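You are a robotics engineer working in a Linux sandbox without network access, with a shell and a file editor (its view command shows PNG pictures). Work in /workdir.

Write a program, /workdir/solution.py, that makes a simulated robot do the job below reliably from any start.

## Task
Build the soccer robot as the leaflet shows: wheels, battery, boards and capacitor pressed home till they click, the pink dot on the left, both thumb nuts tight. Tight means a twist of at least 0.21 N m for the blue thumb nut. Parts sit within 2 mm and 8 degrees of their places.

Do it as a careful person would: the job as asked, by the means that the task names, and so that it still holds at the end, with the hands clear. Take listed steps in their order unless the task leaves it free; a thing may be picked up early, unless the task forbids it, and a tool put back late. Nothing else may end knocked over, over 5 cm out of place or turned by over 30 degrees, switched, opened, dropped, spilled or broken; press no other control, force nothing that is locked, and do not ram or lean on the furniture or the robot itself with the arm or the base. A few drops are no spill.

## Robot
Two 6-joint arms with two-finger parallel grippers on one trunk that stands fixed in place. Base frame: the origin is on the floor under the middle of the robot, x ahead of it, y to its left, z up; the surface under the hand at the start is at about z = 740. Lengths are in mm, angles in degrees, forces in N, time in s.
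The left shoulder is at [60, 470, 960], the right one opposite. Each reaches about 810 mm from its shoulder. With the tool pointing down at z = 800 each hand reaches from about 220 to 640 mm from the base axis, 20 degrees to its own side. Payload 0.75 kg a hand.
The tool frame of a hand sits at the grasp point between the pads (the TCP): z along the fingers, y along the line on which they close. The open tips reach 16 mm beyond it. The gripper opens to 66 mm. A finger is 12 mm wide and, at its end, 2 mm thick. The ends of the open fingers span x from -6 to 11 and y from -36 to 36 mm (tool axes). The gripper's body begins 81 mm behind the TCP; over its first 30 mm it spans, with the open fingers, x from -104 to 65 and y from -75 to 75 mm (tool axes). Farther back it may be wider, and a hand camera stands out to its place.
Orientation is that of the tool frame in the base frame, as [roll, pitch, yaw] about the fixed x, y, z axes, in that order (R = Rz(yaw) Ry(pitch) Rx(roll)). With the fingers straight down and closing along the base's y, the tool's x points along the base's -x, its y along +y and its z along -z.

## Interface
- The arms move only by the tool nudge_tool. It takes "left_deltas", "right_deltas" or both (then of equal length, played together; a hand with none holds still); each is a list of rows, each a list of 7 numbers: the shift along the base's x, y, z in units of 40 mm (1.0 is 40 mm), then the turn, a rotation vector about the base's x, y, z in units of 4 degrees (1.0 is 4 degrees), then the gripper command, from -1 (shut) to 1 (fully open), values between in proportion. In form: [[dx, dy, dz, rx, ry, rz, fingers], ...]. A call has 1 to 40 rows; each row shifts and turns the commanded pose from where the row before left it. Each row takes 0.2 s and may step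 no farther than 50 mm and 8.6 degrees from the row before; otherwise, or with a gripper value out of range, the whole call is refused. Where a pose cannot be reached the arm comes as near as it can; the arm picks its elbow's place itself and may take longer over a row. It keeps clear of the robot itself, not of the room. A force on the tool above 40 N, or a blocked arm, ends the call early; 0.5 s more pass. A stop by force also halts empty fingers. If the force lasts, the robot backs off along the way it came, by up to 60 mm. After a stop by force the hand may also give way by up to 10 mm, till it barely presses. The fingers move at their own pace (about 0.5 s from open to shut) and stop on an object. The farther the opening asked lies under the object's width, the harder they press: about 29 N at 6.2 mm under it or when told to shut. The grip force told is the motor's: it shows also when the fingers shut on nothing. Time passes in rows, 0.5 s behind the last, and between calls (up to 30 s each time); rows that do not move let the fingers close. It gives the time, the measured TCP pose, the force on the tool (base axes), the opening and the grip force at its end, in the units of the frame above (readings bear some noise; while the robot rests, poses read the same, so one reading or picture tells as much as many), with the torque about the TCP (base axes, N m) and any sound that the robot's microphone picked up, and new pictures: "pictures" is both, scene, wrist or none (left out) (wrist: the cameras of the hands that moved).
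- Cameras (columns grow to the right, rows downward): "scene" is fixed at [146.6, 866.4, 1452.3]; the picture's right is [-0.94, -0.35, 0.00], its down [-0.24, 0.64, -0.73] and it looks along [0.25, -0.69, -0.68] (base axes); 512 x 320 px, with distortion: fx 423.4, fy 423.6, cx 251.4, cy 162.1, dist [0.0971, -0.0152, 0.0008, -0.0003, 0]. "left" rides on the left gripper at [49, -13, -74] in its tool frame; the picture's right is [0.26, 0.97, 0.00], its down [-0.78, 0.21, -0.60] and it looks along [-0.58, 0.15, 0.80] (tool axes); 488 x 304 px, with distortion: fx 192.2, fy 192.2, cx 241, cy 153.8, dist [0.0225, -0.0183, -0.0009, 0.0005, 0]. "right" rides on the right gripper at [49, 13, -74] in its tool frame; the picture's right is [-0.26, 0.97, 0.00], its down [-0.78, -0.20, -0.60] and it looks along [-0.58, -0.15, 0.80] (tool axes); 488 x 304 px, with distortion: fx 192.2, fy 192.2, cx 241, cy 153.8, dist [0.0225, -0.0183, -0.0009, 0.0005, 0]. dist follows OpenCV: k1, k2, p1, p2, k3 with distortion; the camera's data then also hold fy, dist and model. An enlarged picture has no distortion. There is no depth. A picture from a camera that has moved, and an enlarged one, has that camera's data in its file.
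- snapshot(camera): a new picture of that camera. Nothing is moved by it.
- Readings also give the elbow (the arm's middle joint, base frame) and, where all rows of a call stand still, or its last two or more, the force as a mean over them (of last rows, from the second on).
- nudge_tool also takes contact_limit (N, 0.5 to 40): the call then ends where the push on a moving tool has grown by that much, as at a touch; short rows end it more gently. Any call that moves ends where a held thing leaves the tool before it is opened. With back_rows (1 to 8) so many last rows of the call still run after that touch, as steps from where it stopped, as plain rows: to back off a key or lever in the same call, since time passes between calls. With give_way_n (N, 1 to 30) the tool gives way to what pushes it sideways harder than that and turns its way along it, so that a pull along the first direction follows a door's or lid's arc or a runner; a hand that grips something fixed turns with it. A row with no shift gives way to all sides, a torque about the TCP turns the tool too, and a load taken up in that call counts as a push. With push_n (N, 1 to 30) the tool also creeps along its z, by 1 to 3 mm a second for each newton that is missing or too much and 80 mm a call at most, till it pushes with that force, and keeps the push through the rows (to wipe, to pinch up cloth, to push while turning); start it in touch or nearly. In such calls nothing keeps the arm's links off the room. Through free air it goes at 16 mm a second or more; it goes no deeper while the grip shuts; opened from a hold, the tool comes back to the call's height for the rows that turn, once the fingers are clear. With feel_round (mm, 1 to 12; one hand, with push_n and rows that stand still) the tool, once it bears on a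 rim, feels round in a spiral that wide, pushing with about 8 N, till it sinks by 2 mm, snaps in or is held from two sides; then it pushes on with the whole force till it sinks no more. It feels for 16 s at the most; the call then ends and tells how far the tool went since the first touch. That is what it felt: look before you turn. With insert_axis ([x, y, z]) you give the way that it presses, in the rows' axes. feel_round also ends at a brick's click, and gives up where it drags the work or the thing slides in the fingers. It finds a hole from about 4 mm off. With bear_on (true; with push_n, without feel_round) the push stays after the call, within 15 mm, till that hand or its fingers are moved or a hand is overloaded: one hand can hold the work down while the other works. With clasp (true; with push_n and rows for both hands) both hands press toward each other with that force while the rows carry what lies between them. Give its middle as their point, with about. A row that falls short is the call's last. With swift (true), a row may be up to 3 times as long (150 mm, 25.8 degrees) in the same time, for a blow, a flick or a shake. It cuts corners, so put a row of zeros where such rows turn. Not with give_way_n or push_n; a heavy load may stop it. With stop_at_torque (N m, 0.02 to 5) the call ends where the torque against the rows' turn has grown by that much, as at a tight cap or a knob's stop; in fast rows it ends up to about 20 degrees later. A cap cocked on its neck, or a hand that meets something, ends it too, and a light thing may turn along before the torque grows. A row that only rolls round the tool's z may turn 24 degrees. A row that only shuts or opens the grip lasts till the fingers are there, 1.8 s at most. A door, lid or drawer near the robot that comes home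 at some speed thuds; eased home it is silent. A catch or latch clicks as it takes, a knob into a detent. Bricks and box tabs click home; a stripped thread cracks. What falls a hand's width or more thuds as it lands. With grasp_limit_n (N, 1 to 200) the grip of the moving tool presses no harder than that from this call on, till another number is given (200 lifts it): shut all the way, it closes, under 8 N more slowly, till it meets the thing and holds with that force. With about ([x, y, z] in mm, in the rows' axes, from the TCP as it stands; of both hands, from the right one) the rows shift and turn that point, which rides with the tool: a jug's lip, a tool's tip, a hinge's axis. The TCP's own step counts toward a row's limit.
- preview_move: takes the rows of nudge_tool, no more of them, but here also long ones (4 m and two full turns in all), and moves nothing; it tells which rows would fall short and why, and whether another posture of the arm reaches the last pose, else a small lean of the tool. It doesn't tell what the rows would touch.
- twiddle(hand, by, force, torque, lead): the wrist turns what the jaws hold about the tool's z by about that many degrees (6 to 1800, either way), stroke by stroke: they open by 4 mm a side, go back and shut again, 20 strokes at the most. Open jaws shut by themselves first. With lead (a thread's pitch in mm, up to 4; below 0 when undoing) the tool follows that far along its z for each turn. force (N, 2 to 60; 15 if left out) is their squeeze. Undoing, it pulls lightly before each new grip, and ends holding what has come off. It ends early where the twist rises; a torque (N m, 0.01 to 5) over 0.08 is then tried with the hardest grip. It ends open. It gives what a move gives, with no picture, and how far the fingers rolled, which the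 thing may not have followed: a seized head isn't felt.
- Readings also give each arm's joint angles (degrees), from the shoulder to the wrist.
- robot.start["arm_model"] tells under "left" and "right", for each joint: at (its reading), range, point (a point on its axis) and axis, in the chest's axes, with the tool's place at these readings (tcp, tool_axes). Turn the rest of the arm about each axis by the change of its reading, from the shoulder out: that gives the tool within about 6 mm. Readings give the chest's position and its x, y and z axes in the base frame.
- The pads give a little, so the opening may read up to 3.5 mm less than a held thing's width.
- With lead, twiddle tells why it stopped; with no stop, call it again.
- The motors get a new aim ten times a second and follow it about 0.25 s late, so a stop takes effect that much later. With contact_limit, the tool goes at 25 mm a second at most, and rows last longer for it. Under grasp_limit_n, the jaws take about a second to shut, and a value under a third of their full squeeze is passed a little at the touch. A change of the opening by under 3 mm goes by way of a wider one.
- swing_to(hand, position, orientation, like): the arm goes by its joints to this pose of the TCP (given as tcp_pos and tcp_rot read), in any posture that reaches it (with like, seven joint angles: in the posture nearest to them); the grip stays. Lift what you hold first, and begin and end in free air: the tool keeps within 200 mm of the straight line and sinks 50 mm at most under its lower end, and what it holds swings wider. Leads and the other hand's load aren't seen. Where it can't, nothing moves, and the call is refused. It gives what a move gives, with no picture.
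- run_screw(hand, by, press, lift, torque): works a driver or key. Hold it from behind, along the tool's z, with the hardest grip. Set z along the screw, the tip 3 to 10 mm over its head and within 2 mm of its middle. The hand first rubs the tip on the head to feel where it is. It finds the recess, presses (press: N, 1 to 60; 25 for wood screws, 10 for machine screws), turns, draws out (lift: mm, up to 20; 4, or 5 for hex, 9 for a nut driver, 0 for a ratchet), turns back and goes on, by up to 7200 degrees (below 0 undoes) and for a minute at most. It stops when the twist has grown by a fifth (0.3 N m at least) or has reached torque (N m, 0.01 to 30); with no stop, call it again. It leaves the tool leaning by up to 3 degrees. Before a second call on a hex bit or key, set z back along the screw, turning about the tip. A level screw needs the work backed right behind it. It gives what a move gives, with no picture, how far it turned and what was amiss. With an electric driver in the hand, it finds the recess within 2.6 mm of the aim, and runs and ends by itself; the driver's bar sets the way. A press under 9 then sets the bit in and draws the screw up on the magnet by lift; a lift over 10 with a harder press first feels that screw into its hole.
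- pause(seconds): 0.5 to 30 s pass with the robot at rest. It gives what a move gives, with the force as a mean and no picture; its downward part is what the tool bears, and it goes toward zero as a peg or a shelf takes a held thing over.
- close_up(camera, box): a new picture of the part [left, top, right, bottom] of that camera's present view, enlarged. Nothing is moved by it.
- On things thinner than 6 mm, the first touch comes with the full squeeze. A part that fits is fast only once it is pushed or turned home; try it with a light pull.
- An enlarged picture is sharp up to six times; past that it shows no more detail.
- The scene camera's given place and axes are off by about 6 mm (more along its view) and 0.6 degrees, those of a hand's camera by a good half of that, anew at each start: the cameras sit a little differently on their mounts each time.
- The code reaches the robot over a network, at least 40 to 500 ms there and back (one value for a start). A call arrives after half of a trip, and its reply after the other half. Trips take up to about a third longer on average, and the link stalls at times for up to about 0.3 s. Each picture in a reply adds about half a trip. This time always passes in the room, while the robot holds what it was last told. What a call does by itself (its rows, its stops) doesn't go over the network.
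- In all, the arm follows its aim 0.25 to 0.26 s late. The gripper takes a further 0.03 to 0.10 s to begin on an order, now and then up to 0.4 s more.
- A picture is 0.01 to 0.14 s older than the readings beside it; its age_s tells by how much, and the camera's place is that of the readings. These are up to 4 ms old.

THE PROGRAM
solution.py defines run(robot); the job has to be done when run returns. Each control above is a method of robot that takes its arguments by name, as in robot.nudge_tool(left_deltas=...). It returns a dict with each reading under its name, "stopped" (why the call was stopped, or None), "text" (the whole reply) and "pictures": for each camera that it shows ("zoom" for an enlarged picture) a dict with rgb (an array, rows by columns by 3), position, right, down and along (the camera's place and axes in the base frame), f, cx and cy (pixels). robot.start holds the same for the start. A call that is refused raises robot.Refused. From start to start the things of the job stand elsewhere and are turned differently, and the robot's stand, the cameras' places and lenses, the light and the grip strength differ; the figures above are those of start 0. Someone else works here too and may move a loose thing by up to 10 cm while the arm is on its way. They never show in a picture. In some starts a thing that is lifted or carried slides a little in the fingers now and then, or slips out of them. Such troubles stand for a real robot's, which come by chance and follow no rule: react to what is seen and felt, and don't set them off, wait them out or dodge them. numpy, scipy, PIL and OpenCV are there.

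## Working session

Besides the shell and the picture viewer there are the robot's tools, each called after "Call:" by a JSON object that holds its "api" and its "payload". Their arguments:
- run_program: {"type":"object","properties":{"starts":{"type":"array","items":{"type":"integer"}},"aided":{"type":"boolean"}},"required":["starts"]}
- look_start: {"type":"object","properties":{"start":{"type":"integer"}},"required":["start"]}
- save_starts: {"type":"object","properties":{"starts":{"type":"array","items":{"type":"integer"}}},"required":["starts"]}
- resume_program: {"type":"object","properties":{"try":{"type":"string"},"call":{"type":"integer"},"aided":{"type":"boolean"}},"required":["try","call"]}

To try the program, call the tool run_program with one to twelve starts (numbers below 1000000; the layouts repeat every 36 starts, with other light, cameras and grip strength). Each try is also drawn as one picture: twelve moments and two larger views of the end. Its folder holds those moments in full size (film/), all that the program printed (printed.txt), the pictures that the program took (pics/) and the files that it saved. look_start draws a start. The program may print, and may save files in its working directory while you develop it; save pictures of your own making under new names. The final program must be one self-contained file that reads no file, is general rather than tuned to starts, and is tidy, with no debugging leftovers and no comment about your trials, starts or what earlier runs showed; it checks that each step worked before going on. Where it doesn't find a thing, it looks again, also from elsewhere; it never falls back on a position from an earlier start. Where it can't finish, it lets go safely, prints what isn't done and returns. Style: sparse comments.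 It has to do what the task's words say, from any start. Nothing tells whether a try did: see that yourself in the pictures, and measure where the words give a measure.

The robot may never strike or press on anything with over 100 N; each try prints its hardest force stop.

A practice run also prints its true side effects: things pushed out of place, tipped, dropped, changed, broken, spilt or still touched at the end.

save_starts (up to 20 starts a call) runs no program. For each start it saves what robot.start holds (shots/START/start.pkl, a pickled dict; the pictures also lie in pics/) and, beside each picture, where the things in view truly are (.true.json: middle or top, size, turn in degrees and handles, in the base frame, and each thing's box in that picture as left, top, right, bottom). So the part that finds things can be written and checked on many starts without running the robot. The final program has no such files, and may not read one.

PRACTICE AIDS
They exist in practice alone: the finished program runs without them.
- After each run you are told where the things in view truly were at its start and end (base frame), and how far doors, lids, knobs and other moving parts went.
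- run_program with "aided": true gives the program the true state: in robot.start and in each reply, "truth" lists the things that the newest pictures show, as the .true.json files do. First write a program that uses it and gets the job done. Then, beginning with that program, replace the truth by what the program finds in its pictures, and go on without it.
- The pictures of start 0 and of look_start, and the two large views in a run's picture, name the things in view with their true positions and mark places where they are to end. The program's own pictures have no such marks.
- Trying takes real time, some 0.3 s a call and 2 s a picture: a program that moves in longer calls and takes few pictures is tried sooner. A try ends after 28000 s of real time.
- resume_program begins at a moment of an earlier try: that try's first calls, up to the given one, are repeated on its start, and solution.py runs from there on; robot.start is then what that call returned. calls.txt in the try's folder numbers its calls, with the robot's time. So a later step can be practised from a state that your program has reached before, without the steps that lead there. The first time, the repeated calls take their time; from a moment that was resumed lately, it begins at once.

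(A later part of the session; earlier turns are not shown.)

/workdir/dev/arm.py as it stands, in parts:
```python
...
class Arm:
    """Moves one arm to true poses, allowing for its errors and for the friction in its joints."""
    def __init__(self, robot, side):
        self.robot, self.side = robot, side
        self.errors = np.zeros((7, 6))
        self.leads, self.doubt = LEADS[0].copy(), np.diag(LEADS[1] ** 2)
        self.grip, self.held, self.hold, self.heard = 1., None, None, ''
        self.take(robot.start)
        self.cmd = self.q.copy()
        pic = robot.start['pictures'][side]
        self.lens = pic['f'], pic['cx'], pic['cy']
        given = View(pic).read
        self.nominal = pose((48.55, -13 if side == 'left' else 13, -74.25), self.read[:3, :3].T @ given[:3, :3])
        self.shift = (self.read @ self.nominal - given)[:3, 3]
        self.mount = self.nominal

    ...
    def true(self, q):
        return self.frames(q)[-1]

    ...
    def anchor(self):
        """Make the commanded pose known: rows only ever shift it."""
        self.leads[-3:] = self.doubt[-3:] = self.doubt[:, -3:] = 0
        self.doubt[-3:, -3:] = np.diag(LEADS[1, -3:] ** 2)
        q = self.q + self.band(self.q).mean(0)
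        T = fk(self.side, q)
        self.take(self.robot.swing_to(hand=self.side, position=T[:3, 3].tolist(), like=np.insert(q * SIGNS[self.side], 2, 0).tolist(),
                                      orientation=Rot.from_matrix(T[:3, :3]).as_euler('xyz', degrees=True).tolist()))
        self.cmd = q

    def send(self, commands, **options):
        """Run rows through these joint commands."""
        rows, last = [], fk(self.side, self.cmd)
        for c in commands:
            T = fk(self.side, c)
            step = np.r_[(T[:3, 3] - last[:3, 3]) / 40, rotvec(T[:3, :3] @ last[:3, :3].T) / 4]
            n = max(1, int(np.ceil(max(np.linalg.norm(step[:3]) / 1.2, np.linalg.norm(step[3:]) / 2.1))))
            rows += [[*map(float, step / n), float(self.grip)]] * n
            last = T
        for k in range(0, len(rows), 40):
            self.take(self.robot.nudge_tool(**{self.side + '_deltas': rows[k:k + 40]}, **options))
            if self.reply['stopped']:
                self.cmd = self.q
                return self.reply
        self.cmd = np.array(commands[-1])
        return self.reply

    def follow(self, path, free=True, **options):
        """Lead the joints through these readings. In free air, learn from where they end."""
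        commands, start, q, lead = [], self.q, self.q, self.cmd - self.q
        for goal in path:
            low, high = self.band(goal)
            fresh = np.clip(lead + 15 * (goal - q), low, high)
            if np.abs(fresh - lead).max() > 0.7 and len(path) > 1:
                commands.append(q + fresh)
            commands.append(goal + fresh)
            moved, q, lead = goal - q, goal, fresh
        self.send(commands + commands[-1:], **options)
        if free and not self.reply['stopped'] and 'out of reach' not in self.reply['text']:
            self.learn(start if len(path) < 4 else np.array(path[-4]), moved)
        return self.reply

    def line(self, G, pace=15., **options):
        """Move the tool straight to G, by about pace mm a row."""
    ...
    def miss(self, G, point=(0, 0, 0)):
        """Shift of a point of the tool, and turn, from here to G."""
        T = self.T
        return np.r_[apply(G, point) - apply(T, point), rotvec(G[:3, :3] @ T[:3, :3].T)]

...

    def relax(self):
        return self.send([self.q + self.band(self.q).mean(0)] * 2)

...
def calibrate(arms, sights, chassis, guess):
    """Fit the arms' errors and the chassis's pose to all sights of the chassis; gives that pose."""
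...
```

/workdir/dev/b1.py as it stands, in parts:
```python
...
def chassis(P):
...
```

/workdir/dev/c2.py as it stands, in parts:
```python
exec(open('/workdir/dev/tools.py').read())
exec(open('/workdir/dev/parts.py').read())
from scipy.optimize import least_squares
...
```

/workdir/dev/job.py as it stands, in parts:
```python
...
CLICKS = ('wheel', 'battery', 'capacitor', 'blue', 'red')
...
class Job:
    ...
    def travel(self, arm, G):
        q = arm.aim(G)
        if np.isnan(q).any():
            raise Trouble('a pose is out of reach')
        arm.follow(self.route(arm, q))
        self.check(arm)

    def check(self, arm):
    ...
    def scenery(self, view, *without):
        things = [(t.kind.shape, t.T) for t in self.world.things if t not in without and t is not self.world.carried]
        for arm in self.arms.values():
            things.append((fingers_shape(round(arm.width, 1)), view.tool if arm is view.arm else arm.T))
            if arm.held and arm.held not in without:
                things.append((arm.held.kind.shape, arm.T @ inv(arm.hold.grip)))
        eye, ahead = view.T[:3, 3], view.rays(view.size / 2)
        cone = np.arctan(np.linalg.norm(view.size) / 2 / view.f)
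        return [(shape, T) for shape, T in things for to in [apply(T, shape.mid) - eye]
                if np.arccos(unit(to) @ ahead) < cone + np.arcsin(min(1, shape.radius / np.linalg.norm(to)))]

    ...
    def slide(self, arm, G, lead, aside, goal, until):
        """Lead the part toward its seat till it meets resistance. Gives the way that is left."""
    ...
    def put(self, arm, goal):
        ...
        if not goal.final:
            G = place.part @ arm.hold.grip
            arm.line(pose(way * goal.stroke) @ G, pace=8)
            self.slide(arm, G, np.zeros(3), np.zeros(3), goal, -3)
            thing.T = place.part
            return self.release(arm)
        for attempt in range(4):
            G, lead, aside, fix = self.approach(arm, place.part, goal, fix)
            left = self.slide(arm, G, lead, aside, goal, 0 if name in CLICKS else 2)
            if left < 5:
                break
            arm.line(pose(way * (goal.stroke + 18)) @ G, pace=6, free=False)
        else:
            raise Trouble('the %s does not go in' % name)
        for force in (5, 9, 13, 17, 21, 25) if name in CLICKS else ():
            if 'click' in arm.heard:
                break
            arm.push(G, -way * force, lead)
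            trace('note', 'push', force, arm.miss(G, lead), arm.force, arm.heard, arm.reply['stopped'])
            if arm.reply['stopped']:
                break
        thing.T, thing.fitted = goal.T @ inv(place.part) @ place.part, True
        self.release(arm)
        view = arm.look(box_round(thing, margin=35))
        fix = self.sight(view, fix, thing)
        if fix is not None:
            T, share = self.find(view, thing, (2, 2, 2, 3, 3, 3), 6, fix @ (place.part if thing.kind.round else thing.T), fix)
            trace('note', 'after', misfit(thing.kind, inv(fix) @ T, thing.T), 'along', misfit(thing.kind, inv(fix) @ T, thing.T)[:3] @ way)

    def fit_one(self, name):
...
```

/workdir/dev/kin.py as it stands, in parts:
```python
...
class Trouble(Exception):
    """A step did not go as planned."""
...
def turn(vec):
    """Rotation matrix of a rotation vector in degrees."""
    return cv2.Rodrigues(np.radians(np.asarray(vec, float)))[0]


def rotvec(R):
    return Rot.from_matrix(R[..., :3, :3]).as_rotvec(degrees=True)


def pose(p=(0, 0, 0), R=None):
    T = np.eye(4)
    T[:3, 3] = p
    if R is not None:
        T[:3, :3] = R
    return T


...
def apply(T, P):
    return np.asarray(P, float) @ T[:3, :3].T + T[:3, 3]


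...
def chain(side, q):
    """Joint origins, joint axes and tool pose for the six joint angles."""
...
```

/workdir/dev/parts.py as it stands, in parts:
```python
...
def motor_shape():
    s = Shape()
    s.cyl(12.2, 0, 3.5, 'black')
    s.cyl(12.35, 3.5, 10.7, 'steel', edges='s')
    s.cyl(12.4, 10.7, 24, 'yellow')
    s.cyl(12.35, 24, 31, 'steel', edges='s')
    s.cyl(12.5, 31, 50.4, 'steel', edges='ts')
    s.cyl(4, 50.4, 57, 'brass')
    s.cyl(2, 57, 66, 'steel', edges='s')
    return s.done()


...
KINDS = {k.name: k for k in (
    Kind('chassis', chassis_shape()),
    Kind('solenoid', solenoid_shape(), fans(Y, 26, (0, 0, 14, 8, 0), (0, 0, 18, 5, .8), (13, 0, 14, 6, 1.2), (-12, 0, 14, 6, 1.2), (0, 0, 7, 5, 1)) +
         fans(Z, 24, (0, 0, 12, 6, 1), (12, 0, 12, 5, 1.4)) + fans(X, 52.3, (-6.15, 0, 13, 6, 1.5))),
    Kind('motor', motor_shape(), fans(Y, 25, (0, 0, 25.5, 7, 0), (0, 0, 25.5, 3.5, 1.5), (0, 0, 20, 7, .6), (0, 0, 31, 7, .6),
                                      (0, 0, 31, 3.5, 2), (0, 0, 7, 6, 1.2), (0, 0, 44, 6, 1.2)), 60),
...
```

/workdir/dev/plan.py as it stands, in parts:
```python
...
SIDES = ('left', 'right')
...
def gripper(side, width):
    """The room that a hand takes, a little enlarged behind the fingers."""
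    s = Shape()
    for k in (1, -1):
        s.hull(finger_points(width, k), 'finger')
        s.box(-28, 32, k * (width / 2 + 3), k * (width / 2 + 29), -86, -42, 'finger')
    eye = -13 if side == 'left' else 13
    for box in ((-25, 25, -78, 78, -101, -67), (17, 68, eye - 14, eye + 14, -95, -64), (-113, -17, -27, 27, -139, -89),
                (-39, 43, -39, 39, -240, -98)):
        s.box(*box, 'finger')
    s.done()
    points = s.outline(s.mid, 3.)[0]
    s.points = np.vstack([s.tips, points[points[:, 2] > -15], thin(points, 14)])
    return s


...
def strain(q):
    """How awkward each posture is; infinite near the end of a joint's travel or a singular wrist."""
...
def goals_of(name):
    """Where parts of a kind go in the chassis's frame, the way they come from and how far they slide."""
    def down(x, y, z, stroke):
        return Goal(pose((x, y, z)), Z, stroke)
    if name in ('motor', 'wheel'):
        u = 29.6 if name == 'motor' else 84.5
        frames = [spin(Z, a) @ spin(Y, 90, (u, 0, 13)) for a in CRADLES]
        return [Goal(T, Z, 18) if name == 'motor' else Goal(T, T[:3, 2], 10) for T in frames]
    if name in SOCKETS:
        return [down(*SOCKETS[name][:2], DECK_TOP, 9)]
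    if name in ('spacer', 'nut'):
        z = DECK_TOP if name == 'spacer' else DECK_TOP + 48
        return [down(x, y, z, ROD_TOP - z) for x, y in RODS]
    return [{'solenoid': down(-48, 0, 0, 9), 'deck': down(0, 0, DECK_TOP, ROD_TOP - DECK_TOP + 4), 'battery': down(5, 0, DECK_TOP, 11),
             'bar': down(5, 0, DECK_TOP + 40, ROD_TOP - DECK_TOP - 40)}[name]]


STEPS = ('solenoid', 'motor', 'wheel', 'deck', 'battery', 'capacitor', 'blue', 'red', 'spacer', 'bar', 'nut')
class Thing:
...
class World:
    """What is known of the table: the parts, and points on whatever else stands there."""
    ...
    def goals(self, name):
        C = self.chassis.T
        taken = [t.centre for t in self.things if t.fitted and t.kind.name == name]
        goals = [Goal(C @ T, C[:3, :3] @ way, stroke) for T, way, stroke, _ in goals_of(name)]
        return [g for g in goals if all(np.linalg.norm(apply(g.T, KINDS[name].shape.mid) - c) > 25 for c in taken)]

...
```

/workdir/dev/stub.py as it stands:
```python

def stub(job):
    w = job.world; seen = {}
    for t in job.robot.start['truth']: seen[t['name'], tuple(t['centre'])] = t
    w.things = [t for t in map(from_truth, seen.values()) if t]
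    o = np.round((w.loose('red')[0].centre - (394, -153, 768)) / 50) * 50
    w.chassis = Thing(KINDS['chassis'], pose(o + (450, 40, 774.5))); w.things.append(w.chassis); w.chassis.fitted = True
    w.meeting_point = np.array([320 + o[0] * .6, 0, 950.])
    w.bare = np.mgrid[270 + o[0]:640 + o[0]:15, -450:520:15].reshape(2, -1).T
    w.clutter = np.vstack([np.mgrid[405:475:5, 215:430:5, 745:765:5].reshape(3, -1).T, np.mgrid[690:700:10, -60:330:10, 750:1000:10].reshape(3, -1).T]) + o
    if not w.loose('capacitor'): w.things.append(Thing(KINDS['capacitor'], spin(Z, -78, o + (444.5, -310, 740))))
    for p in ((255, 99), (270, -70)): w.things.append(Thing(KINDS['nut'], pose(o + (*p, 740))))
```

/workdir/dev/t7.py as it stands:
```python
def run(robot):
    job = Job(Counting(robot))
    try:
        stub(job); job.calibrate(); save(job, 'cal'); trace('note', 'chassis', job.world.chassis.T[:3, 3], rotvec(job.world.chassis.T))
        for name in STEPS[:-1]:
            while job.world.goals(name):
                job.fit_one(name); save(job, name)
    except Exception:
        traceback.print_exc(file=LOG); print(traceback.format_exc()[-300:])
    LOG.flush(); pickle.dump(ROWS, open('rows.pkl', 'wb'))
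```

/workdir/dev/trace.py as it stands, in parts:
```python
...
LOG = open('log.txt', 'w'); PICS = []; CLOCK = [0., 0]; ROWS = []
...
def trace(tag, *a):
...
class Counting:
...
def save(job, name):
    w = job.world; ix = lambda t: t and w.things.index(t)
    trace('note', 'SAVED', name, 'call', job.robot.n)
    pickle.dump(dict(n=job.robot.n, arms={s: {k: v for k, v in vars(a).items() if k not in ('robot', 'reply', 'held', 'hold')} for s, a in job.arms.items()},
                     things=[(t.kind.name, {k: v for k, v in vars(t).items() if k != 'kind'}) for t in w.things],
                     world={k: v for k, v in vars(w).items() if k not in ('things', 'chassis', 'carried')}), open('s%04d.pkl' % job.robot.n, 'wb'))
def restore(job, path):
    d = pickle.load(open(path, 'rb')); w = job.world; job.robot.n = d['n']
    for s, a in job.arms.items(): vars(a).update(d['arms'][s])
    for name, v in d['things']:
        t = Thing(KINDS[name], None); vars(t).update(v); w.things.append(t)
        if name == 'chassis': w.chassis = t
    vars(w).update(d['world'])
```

Call:
{"api": "resume_program", "payload": {"try": "021_start0", "call": 130, "aided": true}}

```text
start 0: the program ran to its end; ended at 256 s after 2 calls; force stops 0; side effects: bot motor is still touched; bot base is still touched; picture: runs/023_start0/film.png
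truly, at the start (base frame, mm): gear motor middle [363.0, 320.0, 774.0], turned -22.0 degrees; gear motor middle [266.0, 408.0, 774.0], turned 68.0 degrees; gear motor middle [402.0, 493.0, 774.0], turned 175.0 degrees; gear motor middle [614.0, 193.0, 774.0], turned 171.0 degrees; kicker solenoid middle [538.0, 191.0, 752.0], turned -128.0 degrees; green circuit deck middle [533.0, -185.0, 766.0], turned -90.0 degrees; black marker bar middle [312.0, -214.0, 756.0], turned -91.0 degrees; white spacer middle [324.0, 0.0, 760.0], turned 126.0 degrees; white spacer middle [312.0, -97.0, 760.0], turned -149.0 degrees; yellow robot wheel middle [316.0, 101.0, 748.0], turned 0.0 degrees; yellow robot wheel middle [303.0, 208.0, 748.0], turned -36.0 degrees; yellow robot wheel middle [334.0, 429.0, 748.0], turned -77.0 degrees; yellow robot wheel middle [602.0, 338.0, 748.0], turned 90.0 degrees; orange battery middle [592.0, -374.0, 753.0], turned -86.0 degrees; red driver board middle [394.0, -153.0, 768.0], turned -90.0 degrees; blue control board middle [394.0, -229.0, 768.0], turned -90.0 degrees
truly, at the end (base frame, mm): gear motor middle [363.0, 320.0, 774.0], turned -22.0 degrees; gear motor middle [266.0, 408.0, 774.0], turned 68.0 degrees; gear motor middle [402.0, 493.0, 774.0], turned 175.0 degrees; gear motor middle [413.0, 92.0, 791.0], turned 36.0 degrees; kicker solenoid middle [396.0, 39.0, 786.0], turned -90.0 degrees; green circuit deck middle [533.0, -185.0, 766.0], turned -90.0 degrees; black marker bar middle [312.0, -214.0, 756.0], turned -91.0 degrees; white spacer middle [324.0, 0.0, 760.0], turned 126.0 degrees; white spacer middle [312.0, -97.0, 760.0], turned -149.0 degrees; yellow robot wheel middle [316.0, 101.0, 748.0], turned 0.0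 degrees; yellow robot wheel middle [303.0, 208.0, 748.0], turned -36.0 degrees; yellow robot wheel middle [334.0, 429.0, 748.0], turned -77.0 degrees; yellow robot wheel middle [602.0, 338.0, 748.0], turned 90.0 degrees; orange battery middle [592.0, -374.0, 753.0], turned -86.0 degrees; red driver board middle [394.0, -153.0, 768.0], turned -90.0 degrees; blue control board middle [394.0, -229.0, 768.0], turned -90.0 degrees
clock: 255.1 | left_tcp_pos: [411.8, 87.7, 793.7] | left_tcp_rot: [178.3, -28.5, -57.3] | left_force: [-0.2, 1.6, 2.1] | left_mean force: [-2.74, 4.33, 6.92] | left_ft_torque: [0.18, -0.07, 0.02] | left_grip_width: 24.1 | left_grip_force: 29.3 | left joints allow a turn about the tool's z of: [320.0, -30.0] | the left tool went since the first touch: [-1.6, 0.0, -9.6] | stopped in row 2 (left hand): it sank and bears again, or is held from two sides; the commanded pose is now the measured one
gear motor [413.0, 92.0, 791.0] 36.0 93
kicker solenoid [396.0, 39.0, 786.0] -90.0 0
```

```bash
cd /workdir && cat > dev/x.py <<'EOF'
exec(open('/workdir/dev/tools.py').read())
d = pickle.load(open('/workdir/runs/021_start0/s0062.pkl','rb'))
class R: start = pickle.load(open('/workdir/shots/0/start.pkl', 'rb'))
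a = Arm(R, 'left'); vars(a).update(d['arms']['left'])
C = dict(d['things'])['chassis']['T']
read = pose([411.8, 87.7, 793.7], Rot.from_euler('xyz', [178.3, -28.5, -57.3], degrees=True).as_matrix())
T = a.true(ik('left', read))
C = pose((1.4,.4,-.2)) @ C
P = apply(inv(T) @ C, KINDS['chassis'].points)
g = gripper('left', 24)
for planes, _ in g.hulls:
    gaps = (P @ planes[:, :3].T + planes[:, 3]).max(1); k = gaps.argmin()
    print(round(gaps[k],1), P[k], KINDS['chassis'].points[k])
EOF
./py dev/x.py; ./py -c "
import cv2,glob,numpy as np
f=sorted(glob.glob('runs/023_start0/pics/*.png'))
ims=[cv2.imread(x) for x in f if 'zoom' in x or 'left' in x][-2:]
ims=[cv2.resize((255*(i/255.)**.6).astype('uint8'),None,fx=1.7,fy=1.7,interpolation=cv2.INTER_CUBIC) for i in ims]
h=max(i.shape[0] for i in ims)
cv2.imwrite('v/m.png',np.hstack([np.pad(i,((0,h-i.shape[0]),(0,0),(0,0))) for i in ims]))"
```

```text
2.5 [-8.63 15.03  0.67] [-53.15  48.54  17.35]
36.6 [-20.17 -12.26  -5.36] [-38.27  74.77  15.2 ]
1.5 [ -7.93 -14.73  -0.5 ] [-28.68  65.5   16.45]
0.0 [ 32.01 -38.21 -42.07] [ 3.05 68.28 69.93]
13.5 [ 38.5  -38.84 -53.68] [ 4.58 68.97 83.13]
6.9 [ 45.87 -33.86 -60.3 ] [ 3.03 63.73 92.78]
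48.9 [ 31.32 -40.01 -40.13] [ 4.57 68.97 67.75]
35.3 [ 43.27 -38.07 -62.7 ] [ 4.58 68.97 93.37]
```

View /workdir/v/m.png

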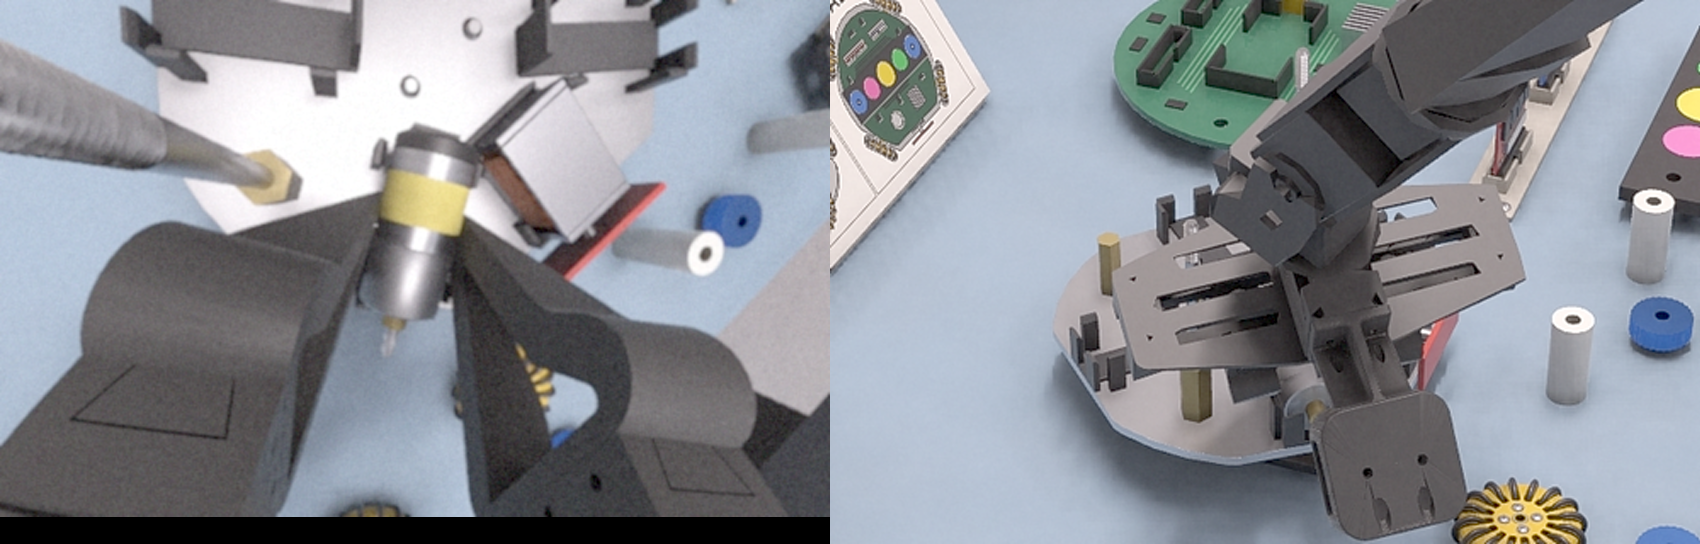

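```bash
cd /workdir && ./py - <<'EOF'
import re
def sub(path, a, b):
    s = open(path).read(); assert s.count(a) == 1, (path, a, s.count(a)); open(path, 'w').write(s.replace(a, b))
sub('dev/parts.py', """    s.cyl(12.2, 0, 3.5, 'black')
    s.cyl(12.35, 3.5, 10.7, 'steel', edges='s')
    s.cyl(12.4, 10.7, 24, 'yellow')
    s.cyl(12.35, 24, 31, 'steel', edges='s')
    s.cyl(12.5, 31, 50.4, 'steel', edges='ts')
    s.cyl(4, 50.4, 57, 'brass')
    s.cyl(2, 57, 66, 'steel', edges='s')
""", """    s.cyl(12.25, 0, 4, 'black')
    s.cyl(12.3, 4, 10.4, 'steel', edges='s')
    s.cyl(12.45, 10.4, 23.8, 'yellow')
    s.cyl(12.3, 23.8, 31, 'steel', edges='s')
    s.cyl(12.5, 31, 50, 'steel', edges='ts')
    s.cyl(4, 50, 57, 'brass')
    s.cyl(2, 57, 68, 'steel', edges='s')
""")
sub('dev/plan.py', "u = 29.6 if name", "u = 30 if name")
sub('dev/plan.py', "s.box(-28, 32, k * (width / 2 + 3), k * (width / 2 + 29), -86, -42, 'finger')", "s.box(-29, 34, k * (width / 2 + 3), k * (width / 2 + 30.5), -86, -41, 'finger')")
sub('dev/arm.py', """            if self.reply['stopped']:
                self.cmd = self.q
                return self.reply
""", """            if self.reply['stopped'] or options.get('push_n'):
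                self.cmd, self.adrift = self.q, True
                return self.reply
""")
sub('dev/arm.py', """        self.cmd = q

    def send""", """        self.cmd, self.adrift = q, False

    def send""")
sub('dev/arm.py', "        self.cmd = self.q.copy()\n", "        self.cmd, self.adrift = self.q, True\n")
sub('dev/arm.py', "if free and not self.reply['stopped'] and", "if free and not self.adrift and")
sub('dev/arm.py', """    def relax(self):""", """    def seek(self, direction, force, width=3):
        \"\"\"Feel round for an opening while bearing on in this direction.\"\"\"
        return self.send([self.cmd] * 2, push_n=force, feel_round=width, insert_axis=[float(d) for d in direction])

    def relax(self):""")
sub('dev/job.py', """            raise Trouble('a pose is out of reach')
""", """            raise Trouble('a pose is out of reach')
        if arm.adrift:
            arm.anchor()
""")
sub('dev/job.py', """            left = self.slide(arm, G, lead, aside, goal, 0 if name in CLICKS else 2)
            if left < 5:
                break
            arm.line(pose(way * (goal.stroke + 18)) @ G, pace=6, free=False)
""", """            left = self.slide(arm, G, lead, aside, goal, 0 if name in CLICKS else 2)
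            for _ in range(3):
                if left < 4:
                    break
                arm.seek(-way, 4)
                was, left = left, -arm.miss(G, lead)[:3] @ way
                trace('note', 'sought', left, arm.miss(pose(way * left) @ G, lead), arm.force, arm.heard)
                if was - left < 1.5:
                    break
            if left < 5:
                break
            arm.line(pose(way * (goal.stroke + 18)) @ G, pace=6, free=False)
            arm.anchor()
""")
sub('dev/job.py', """        for arm in self.arms.values():
            arm.anchor()
""", "")
s = open('dev/trace.py').read()
s = s[:s.index('def restore')] + '''def restore(robot, path):
    d = pickle.load(open(path, 'rb')); job = Job.__new__(Job); job.robot = Counting(robot, d['n']); w = job.world = World(); job.arms = {}
    for s in SIDES:
        a = job.arms[s] = Arm.__new__(Arm); a.adrift = False; vars(a).update(d['arms'][s]); a.robot, a.reply, a.held, a.hold = job.robot, robot.start, None, None
    for name, v in d['things']:
        t = Thing(KINDS[name], None); vars(t).update(v); w.things.append(t)
        if name == 'chassis': w.chassis = t
    vars(w).update(d['world'])
    return job
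'''
open('dev/trace.py', 'w').write(s)
open('dev/t7.py', 'w').write('''def run(robot):
    try:
        if RESUME: job = restore(robot, RESUME)
        else:
            job = Job(Counting(robot)); stub(job); job.calibrate(); save(job, 'cal'); trace('note', 'chassis', job.world.chassis.T[:3, 3], rotvec(job.world.chassis.T))
        for name in STEPS[:STEPS.index(LAST) + 1]:
            while job.world.goals(name):
                job.fit_one(name); save(job, name)
    except Exception:
        traceback.print_exc(file=LOG); print(traceback.format_exc()[-300:])
    LOG.flush(); pickle.dump(ROWS, open('rows.pkl', 'wb'))
''')
open('go', 'w').write('''#!/bin/bash
# go LAST [RUN CALL]
cd /workdir; if [ -n "$2" ]; then R="'$(ls -d /workdir/runs/$2*)/s$(printf %04d $3).pkl'"; else R=None; fi
echo "RESUME, LAST = $R, '$1'" > dev/cfg.py; ./mk truth.py stub.py cfg.py t7.py
''')
open('lg', 'w').write('''#!/bin/bash
# lg RUN [pattern to drop]
cd /workdir; grep -v "${2:-sight\\|find\\|calib}" runs/$1*/log.txt | tr -s ' ' | sed 's/\\[ /[/g; s/-0\\. /0 /g; s/0\\. /0 /g' | cut -c1-${W:-170}
''')
EOF
chmod +x go lg; ./go wheel 021 62
```

```text
(no output)
```

Call:
{"api": "resume_program", "payload": {"try": "021_start0", "call": 62}}

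```text
start 0: the program ran to its end; ended at 624 s after 224 calls; force stops 0; side effects: none; picture: runs/024_start0/film.png
truly, at the start (base frame, mm): gear motor middle [363.0, 320.0, 774.0], turned -22.0 degrees; gear motor middle [266.0, 408.0, 774.0], turned 68.0 degrees; gear motor middle [402.0, 493.0, 774.0], turned 175.0 degrees; gear motor middle [614.0, 193.0, 774.0], turned 171.0 degrees; kicker solenoid middle [538.0, 191.0, 752.0], turned -128.0 degrees; green circuit deck middle [533.0, -185.0, 766.0], turned -90.0 degrees; black marker bar middle [312.0, -214.0, 756.0], turned -91.0 degrees; white spacer middle [324.0, 0.0, 760.0], turned 126.0 degrees; white spacer middle [312.0, -97.0, 760.0], turned -149.0 degrees; yellow robot wheel middle [316.0, 101.0, 748.0], turned 0.0 degrees; yellow robot wheel middle [303.0, 208.0, 748.0], turned -36.0 degrees; yellow robot wheel middle [334.0, 429.0, 748.0], turned -77.0 degrees; yellow robot wheel middle [602.0, 338.0, 748.0], turned 90.0 degrees; orange battery middle [592.0, -374.0, 753.0], turned -86.0 degrees; red driver board middle [394.0, -153.0, 768.0], turned -90.0 degrees; blue control board middle [394.0, -229.0, 768.0], turned -90.0 degrees
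truly, at the end (base frame, mm): gear motor middle [494.0, -6.0, 789.0], turned -136.0 degrees; gear motor middle [496.0, 84.0, 788.0], turned -46.0 degrees; gear motor middle [414.0, 93.0, 788.0], turned 34.0 degrees; gear motor middle [412.0, -11.0, 788.0], turned 144.0 degrees; kicker solenoid middle [396.0, 42.0, 786.0], turned -91.0 degrees; green circuit deck middle [533.0, -185.0, 766.0], turned -90.0 degrees; black marker bar middle [312.0, -214.0, 756.0], turned -91.0 degrees; white spacer middle [324.0, 0.0, 760.0], turned 126.0 degrees; yellow robot wheel middle [316.0, 101.0, 748.0], turned 0.0 degrees; yellow robot wheel middle [303.0, 208.0, 748.0], turned -36.0 degrees; yellow robot wheel middle [334.0, 429.0, 748.0], turned -77.0 degrees; yellow robot wheel middle [602.0, 338.0, 748.0], turned 90.0 degrees; orange battery middle [592.0, -374.0, 753.0], turned -86.0 degrees; red driver board middle [394.0, -153.0, 768.0], turned -90.0 degrees; blue control board middle [394.0, -229.0, 768.0], turned -90.0 degrees; black capacitor middle [444.0, -311.0, 762.0], turned -178.0 degrees
ave(job, name)
    ~~~~~~~~~~~^^^^^^
  File "solution.py", line 1629, in fit_one
    self.take(way.thing, way.hold)
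    ~~~~~~~~~^^^^^^^^^^^^^^^^^^^^^
  File "solution.py", line 1476, in take
    raise Trouble('the %s is not in the grip' % kind.name)
<run_path>.Trouble: the wheel is not in the grip
```

```bash
cd /workdir; ./lg 024 "sight\|find\|near\|down" | head -80
```

```text
0 WAY motor left 6.3 True None [-0.9 0 -0.5 5.9 0 32.4]
159 gripped motor 24.1 25 [-1.6 0 0 -0.2 0.3 -0.1]
161 WAY motor left 8.8 False None [0.8 0.4 -0.5 -4.5 -2.4 32.6]
196 WAY motor left 1.5 True None [-1. 0 0 8.6 0 22.5]
212 gripped motor 24.1 25 [0.2 1.4 0 -0.1 -0.5 0.2]
215 WAY motor left 1.6 True None [0.9 0.4 0 -7.9 -3.1 20.7]
275 ~ the left tool went since the first touch: [-0.8, 1.8, -1.2]
275 sought -1.3 [0.6 -1.4 0 0.7 0.6 -0.5] [-1.4 1.8 8.4] 
281 after [0.2 -0.7 0.7 1. -0.7 -0.1] along 0.7
281 SAVED motor call 121
281 WAY motor left 6.7 True None [-0.9 0 -0.5 5.9 0 32.4]
300 gripped motor 23.7 25 [-0.8 -0.4 0.6 -0.2 0.2 -0.1]
302 WAY motor left 8.2 False None [0.9 0.1 -0.5 -5.2 -0.7 32. ]
333 WAY motor left 1.5 True None [-1. 0 0 8.6 0 22.5]
348 gripped motor 24.1 25 [0.2 0 0.2 -0.1 0 0.2]
351 WAY motor left 2.1 True None [1. 0.1 0 -7.7 -0.5 22.5]
393 after [0.1 -0.3 0.3 -1.4 -1. -0.7] along 0.3
393 SAVED motor call 178
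393 WAY motor left 6.7 True None [-0.9 0 -0.5 5.9 0 32.4]
407 gripped motor 24.1 25 [0.2 0.4 0.4 0.6 0 -0.2]
410 WAY motor left 9.8 False None [0.9 0.1 -0.5 -5.6 -1. 31.8]
439 WAY motor left 2.8 True None [-0.9 0 0.3 9.1 0 25.4]
453 gripped motor 24.1 25 [-0.1 -0.5 -0.8 0 0.1 -0.4]
455 WAY motor left 2.4 True None [0.9 0.1 0.3 -9.4 -1.5 25.7]
500 ~ the left tool went since the first touch: [-0.4, 0.9, -0.6]
500 sought -1.4 [-1.3 0.6 0 1.3 0.3 0.7] [-5.7 1.4 -1.6] 
507 after [-0.2 0.9 1. -0.8 -0.8 0.2] along 1.0
507 SAVED motor call 229
507 WAY motor left 11.1 False None [-0.3 0 -0.9 5.8 0 32.6]
526 gripped motor 24.1 25 [-0.3 0.6 0.3 0 0.1 -0.1]
528 WAY motor left 10.6 False None [0.3 0 -0.9 -6.5 0.1 31.3]
552 WAY motor left 6.4 True None [-0.9 0 -0.5 5.9 0 32.4]
568 gripped motor 23.7 25 [-0.2 0.8 0.7 0.1 0.1 -0.1]
571 WAY motor left 2.9 True None [0.8 0.4 -0.5 -6. -3.3 31.8]
604 after [-0.8 0.4 1.5 -1.1 1.1 -0.7] along 1.5
604 SAVED motor call 278
604 WAY wheel left 3.7 True None [-0.6 0 -0.8 5.2 0 19.8]
613 ~ left hand out of reach, approached as far as the arm can: row 33 (row 33: the arm would meet the robot's body; short by 15.0 mm and 2.0 degrees)
624 gripped wheel 0.0 55.5 [-0.6 2.4 -17. 2. 0.4 -0.5]
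Traceback (most recent call last):
 File "solution.py", line 1761, in run
 job.fit_one(name); save(job, name)
 ~~~~~~~~~~~^^^^^^
 File "solution.py", line 1629, in fit_one
 self.take(way.thing, way.hold)
 ~~~~~~~~~^^^^^^^^^^^^^^^^^^^^^
 File "solution.py", line 1476, in take
 raise Trouble('the %s is not in the grip' % kind.name)
<run_path>.Trouble: the wheel is not in the grip
```

```bash
cd /workdir && cat > dev/x.py <<'EOF'
exec(open('/workdir/dev/tools.py').read())
R = pickle.load(open('/workdir/runs/024_start0/rows.pkl','rb'))
for r in R[-7:]: print(r[0], r[1], r[2], r[3], fk(r[1], r[3])[:3,3], chain(r[1], r[3])[0][[2,4]].ravel())
print([r[3] for r in R if r[1]=='right'][-1:])
EOF
./py dev/x.py; sed -n '64,125p' runs/024_start0/calls.txt | awk '{printf "%s %s; ", $2, substr($4,1,5)}'; ./lg 024 "sight\|find" | sed -n '5,45p'
```

```text
603.6 left [-29.83  47.08  63.21 -35.12  64.57 -52.34] [-28.94  46.98  62.48 -33.67  68.05 -53.71] [502.3 108.1 850.6] [ 287.77  344.08 1120.82  535.33  207.22 1020.91]
612.9 left [-28.75  44.08  61.71 -33.98  68.23 -53.66] [ -76.76   27.29  114.16   63.19   44.34 -122.88] [277.   92.  813.5] [ 103.73  284.21 1199.11  146.56  102.21  964.5 ]
616.0 left [ -76.67   29.65  112.95   63.78   43.69 -122.87] [ -74.23   31.2   113.22   67.33   41.46 -126.  ] [293.5  92.3 790.1] [ 116.18  271.05 1185.53  163.62  103.07  941.54]
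618.9 left [ -74.12   33.68  111.6    67.73   41.39 -125.62] [ -72.27   34.12  112.02   70.16   39.79 -127.55] [306.9  92.7 773.9] [ 126.37  262.41 1174.71  177.27  103.21  925.58]
620.6 left [ -72.2    36.74  110.24   70.77   39.82 -127.45] [ -72.26   34.14  112.04   70.98   39.78 -127.96] [307.9  91.7 774.6] [ 126.43  262.32 1174.61  177.3   103.3   925.36]
622.4 left [ -72.44   36.75  110.21   70.77   40.12 -127.19] [ -72.33   34.19  112.01   70.52   39.84 -127.68] [307.   92.2 773.9] [ 126.23  262.08 1174.43  176.88  103.07  925.13]
623.9 left [ -72.45   36.75  110.21   70.53   40.13 -127.17] [ -72.35   34.22  111.94   70.44   39.89 -127.76] [307.   92.  773.9] [ 126.21  261.95 1174.31  176.86  102.77  925.12]
[]
152.7 close; 154.9 nudge; 155.3 close; 157.3 nudge; 158.7 nudge; 161.0 nudge; 161.4 close; 179.2 nudge; 181.0 nudge; 182.7 nudge; 184.1 nudge; 185.4 nudge; 186.7 nudge; 188.1 nudge; 189.4 nudge; 190.8 nudge; 192.1 nudge; 194.2 nudge; 196.0 nudge; 205.9 nudge; 206.3 close; 208.6 nudge; 209.0 close; 211.1 nudge; 212.4 nudge; 214.7 nudge; 215.2 close; 225.3 nudge; 226.9 nudge; 227.3 close; 229.2 nudge; 229.6 close; 231.3 nudge; 231.7 close; 233.4 nudge; 234.8 nudge; 236.5 nudge; 236.9 close; 238.7 nudge; 239.1 close; 240.8 nudge; 242.1 nudge; 243.8 nudge; 244.3 close; 246.0 nudge; 246.4 close; 248.7 nudge; 250.5 nudge; 251.8 nudge; 253.1 nudge; 254.5 nudge; 255.8 nudge; 274.8 nudge; 276.1 nudge; 277.4 nudge; 279.6 nudge; 281.3 nudge; 281.7 close; 284.3 swing; 293.1 nudge; 293.5 close; 295.8 nudge; 185 down 3.7 [-1.1 -0.2 0 0 0 -0.1] [-10.1 -3. 2.3] 
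187 down 0.4 [-0.7 -0.6 0 -0.3 0.3 -0.3] [8.3 3.3 5.2] 
188 down 0.4 [-1. -0.5 0 0 0.2 -0.1] [-12.6 -1.6 6.1] 
189 down 0.3 [-1.2 -0.6 0 0.1 0.2 -0.1] [6.4 4.1 9.5] 
196 WAY motor left 1.5 True None [-1. 0 0 8.6 0 22.5]
212 gripped motor 24.1 25 [0.2 1.4 0 -0.1 -0.5 0.2]
215 WAY motor left 1.6 True None [0.9 0.4 0 -7.9 -3.1 20.7]
229 near 12.5 [-0.6 0.7 0 ] [0.1 0.2 0 ] [1.5 -2.8 2.4]
231 near 4.6 [1.1 -0.5 0 ] [-0.5 -0.4 0.1] [-3.3 6.3 1. ]
233 near 4.7 [-1. 1.4 0 ] [0.2 -0.1 -0.1] [-9.9 12.7 0.5]
235 near 4.5 [-1. 1.9 0 ] [0 0.3 -0.1] [6.3 -7.2 -2.6]
239 near 7.9 [-0.1 -0.4 0 ] [0.1 0 -0.2] [-7.6 10.1 0.5]
241 near 4.4 [-0.1 -1. 0 ] [-0.1 0 -0.1] [-1.6 2. 0.8]
242 near -0.1 [1.6 -0.9 0 ] [-0.5 -0.1 0.2] [-5.5 9.6 0.9]
246 near 11.8 [-1.5 1.9 0 ] [0.4 0.3 -0.1] [2.4 -3. 1.3]
249 near 9.4 [-1.3 1. 0 ] [0.1 0.1 0.1] [8.3 -12.9 -2.5]
250 near 5.3 [0 0.3 0 ] [0 0.3 -0.1] [9.3 -13.4 -3. ]
252 down 22.1 [0.6 -0.1 0 -0.1 0.2 0 ] [9.1 -13.6 -3.2] 
253 down 22.3 [0.5 0.1 0 0 0.2 0 ] [8.6 -12. -3.5] 
254 down 21.9 [0.7 -0.3 0 0 0.2 -0.1] [4.6 -7.2 -1.3] 
256 down 19.8 [1.1 -0.7 0 0.2 0.1 -0.1] [1.3 -2.8 2.4] 
275 ~ the left tool went since the first touch: [-0.8, 1.8, -1.2]
275 sought -1.3 [0.6 -1.4 0 0.7 0.6 -0.5] [-1.4 1.8 8.4] 
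281 after [0.2 -0.7 0.7 1. -0.7 -0.1] along 0.7
281 SAVED motor call 121
281 WAY motor left 6.7 True None [-0.9 0 -0.5 5.9 0 32.4]
300 gripped motor 23.7 25 [-0.8 -0.4 0.6 -0.2 0.2 -0.1]
302 WAY motor left 8.2 False None [0.9 0.1 -0.5 -5.2 -0.7 32. ]
321 down 6.4 [-0.8 -0.2 0 -0.1 0.2 -0.1] [2.2 0.8 1.4] 
323 down 3.3 [-0.2 -0.4 0 0 0.1 0 ] [-8.6 -2.2 2.5] 
324 down 0.8 [-1.5 -0.4 0 -0.2 0.1 0.3] [-9. -1.4 3.3] 
325 down 0.6 [-1.7 -0.5 0 0 0.3 0.3] [3. 1.8 8.3] 
327 down 0.6 [-1.8 -0.5 0 0.1 0.3 -0.2] [4.1 2.6 7.1] 
333 WAY motor left 1.5 True None [-1. 0 0 8.6 0 22.5]
348 gripped motor 24.1 25 [0.2 0 0.2 -0.1 0 0.2]
351 WAY motor left 2.1 True None [1. 0.1 0 -7.7 -0.5 22.5]
362 near 12.5 [0.1 0.4 0 ] [0 -0.2 -0.3] [0.2 -2.5 2.6]
365 near 6.9 [-0.3 0.1 0 ] [0.1 -0.2 -0.1] [1.8 -1.6 3.4]
367 near 3.6 [0.4 -0.8 0 ] [-0.2 -0.2 -0.1] [-0.7 1. 1.5]
368 near 0.7 [0.7 -0.8 0 ] [-0.4 -0.3 -0.1] [-0.7 3.1 2.2]
372 near 6.5 [-0.7 -0.3 0 ] [0.2 0 0 ] [-1.4 1.3 1.4]
```

View /workdir/runs/024_start0/film.png

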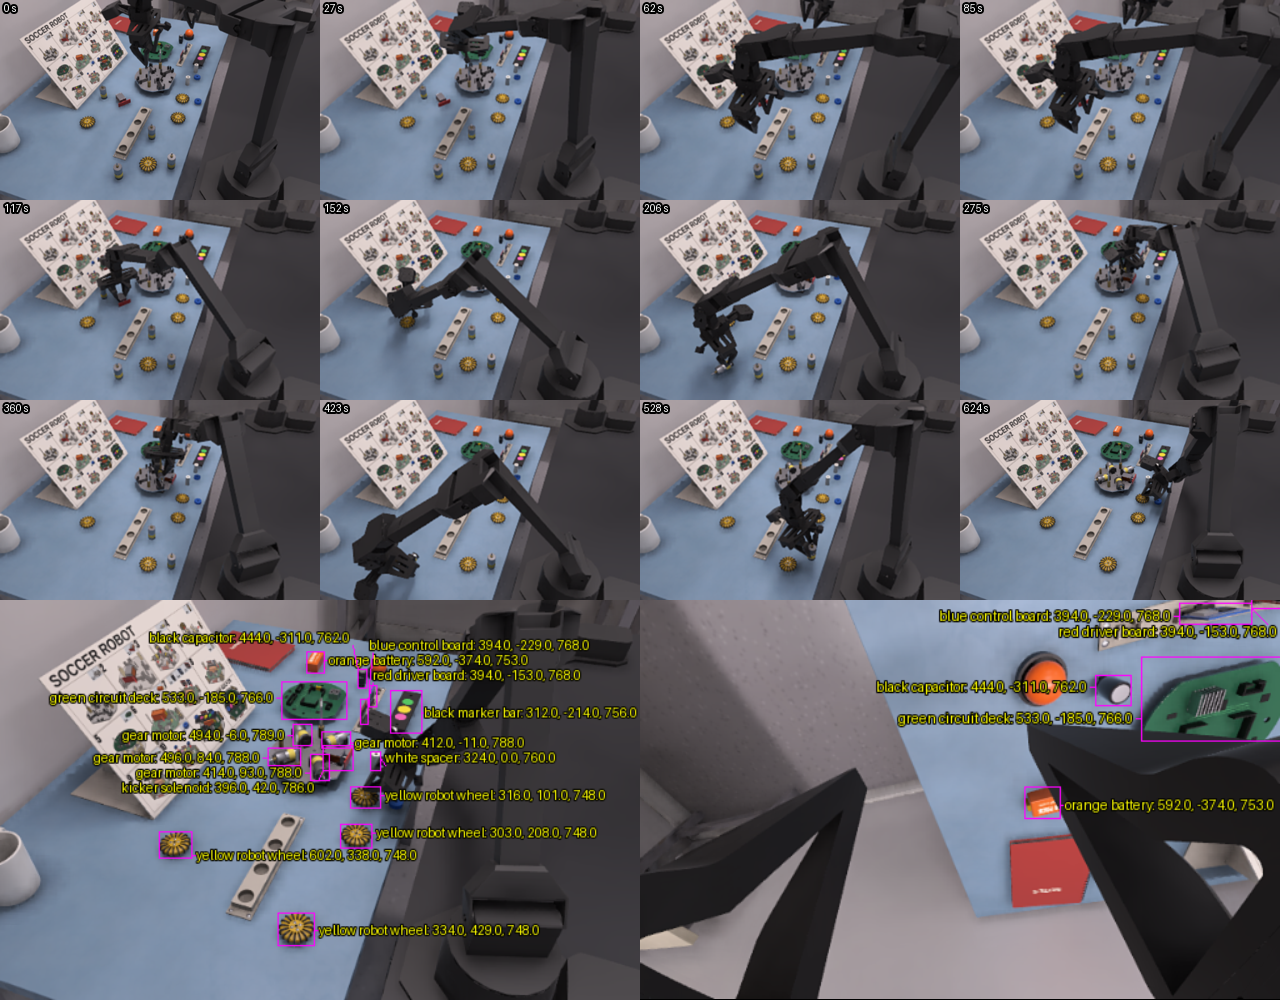

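```bash
cd /workdir && cat > dev/t8.py <<'EOF'
def run(robot):
    job = Job(Counting(robot)); out = []
    for a in job.arms.values(): a.anchor()
    job.world.things = []
    a = job.arms['right']; a.follow(np.linspace(a.q, a.aim(pose((380, -470, 980), DOWN)), 15)[1:])
    a = job.arms['left']; rng = np.random.default_rng(0); n = 0
    while n < 70:
        R = turn(Z * rng.uniform(0, 360)) @ turn(X * rng.uniform(0, 70)) @ turn(Z * rng.uniform(0, 360)) @ DOWN
        p = np.array([380, rng.uniform(-100, 300), rng.uniform(750, 950)])
        path = [pose(p - X * d, R) for d in np.arange(0, 330, 15)]
        q = ik('left', np.array(path)); ok = np.isfinite(strain(q))
        if not ok[:12].all() or np.abs(np.diff(q[:12], axis=0)).max() > 25: continue
        path = [fk('left', c) for c in np.linspace(a.cmd, q[0], 8)[1:-1]] + [T for T, k in zip(path, np.cumprod(ok)) if k]
        rows, last = [], fk('left', a.cmd)
        for T in path:
            rows.append([*map(float, np.r_[(T[:3, 3] - last[:3, 3]) / 40, rotvec(T[:3, :3] @ last[:3, :3].T) / 4]), 1.]); last = T
        try: r = robot.preview_move(left_deltas=rows)
        except robot.Refused as e: print(e); n += 1; continue
        out.append((path, r['text'])); n += 1
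    pickle.dump(out, open('out.pkl', 'wb'))
EOF
./mk t8.py
```

```text
(no output)
```

Call:
{"api": "run_program", "payload": {"starts": [0]}}

```text
start 0: the program ran to its end; ended at 36 s after 73 calls; force stops 0; side effects: none; picture: runs/025_start0/film.png
truly, at the start (base frame, mm): gear motor middle [363.0, 320.0, 774.0], turned -22.0 degrees; gear motor middle [266.0, 408.0, 774.0], turned 68.0 degrees; gear motor middle [402.0, 493.0, 774.0], turned 175.0 degrees; gear motor middle [614.0, 193.0, 774.0], turned 171.0 degrees; kicker solenoid middle [538.0, 191.0, 752.0], turned -128.0 degrees; green circuit deck middle [533.0, -185.0, 766.0], turned -90.0 degrees; black marker bar middle [312.0, -214.0, 756.0], turned -91.0 degrees; white spacer middle [324.0, 0.0, 760.0], turned 126.0 degrees; white spacer middle [312.0, -97.0, 760.0], turned -149.0 degrees; yellow robot wheel middle [316.0, 101.0, 748.0], turned 0.0 degrees; yellow robot wheel middle [303.0, 208.0, 748.0], turned -36.0 degrees; yellow robot wheel middle [334.0, 429.0, 748.0], turned -77.0 degrees; yellow robot wheel middle [602.0, 338.0, 748.0], turned 90.0 degrees; orange battery middle [592.0, -374.0, 753.0], turned -86.0 degrees; red driver board middle [394.0, -153.0, 768.0], turned -90.0 degrees; blue control board middle [394.0, -229.0, 768.0], turned -90.0 degrees
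truly, at the end (base frame, mm): gear motor middle [363.0, 320.0, 774.0], turned -22.0 degrees; gear motor middle [266.0, 408.0, 774.0], turned 68.0 degrees; gear motor middle [402.0, 493.0, 774.0], turned 175.0 degrees; gear motor middle [614.0, 193.0, 774.0], turned 171.0 degrees; kicker solenoid middle [538.0, 191.0, 752.0], turned -128.0 degrees; green circuit deck middle [533.0, -185.0, 766.0], turned -90.0 degrees; black marker bar middle [312.0, -214.0, 756.0], turned -91.0 degrees; white spacer middle [324.0, 0.0, 760.0], turned 126.0 degrees; white spacer middle [312.0, -97.0, 760.0], turned -149.0 degrees; yellow robot wheel middle [316.0, 101.0, 748.0], turned 0.0 degrees; yellow robot wheel middle [303.0, 208.0, 748.0], turned -36.0 degrees; yellow robot wheel middle [334.0, 429.0, 748.0], turned -77.0 degrees; yellow robot wheel middle [602.0, 338.0, 748.0], turned 90.0 degrees; orange battery middle [592.0, -374.0, 753.0], turned -86.0 degrees; red driver board middle [394.0, -153.0, 768.0], turned -90.0 degrees; blue control board middle [394.0, -229.0, 768.0], turned -90.0 degrees
```

```bash
cd /workdir; ./py -c "
import pickle
o=pickle.load(open('runs/025_start0/out.pkl','rb'))
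for p,t in o[:6]: print(len(p), t[:500].replace('\n',' | '))"
```

```text
28 every row is in reach
28 every row is in reach
26 left hand would fall short: row 25, 26 (row 25: the arm would meet the robot's body; short by 11.0 mm and 0.0 degrees; no clear posture reaches the last pose from here; it does with the tool turned by [11.0, -10.0, 2.0] degrees about the base axes)
28 left hand would fall short: row 19, 20, 21, 22, 23, 24, 25, 26, 27, 28 (row 19: the arm would meet the robot's body; short by 12.0 mm and 0.0 degrees; no clear posture reaches the last pose from here; it does with the tool turned by [10.0, 28.0, -1.0] degrees about the base axes)
25 left hand would fall short: row 19, 20, 21, 22, 23, 24, 25 (row 19: the arm would meet the robot's body; short by 18.0 mm and 0.0 degrees; no clear posture reaches the last pose from here)
25 left hand would fall short: row 18, 19, 20, 21, 22, 23, 24, 25 (row 18: the arm would meet the robot's body; short by 17.0 mm and 0.0 degrees; no clear posture reaches the last pose from here)
```

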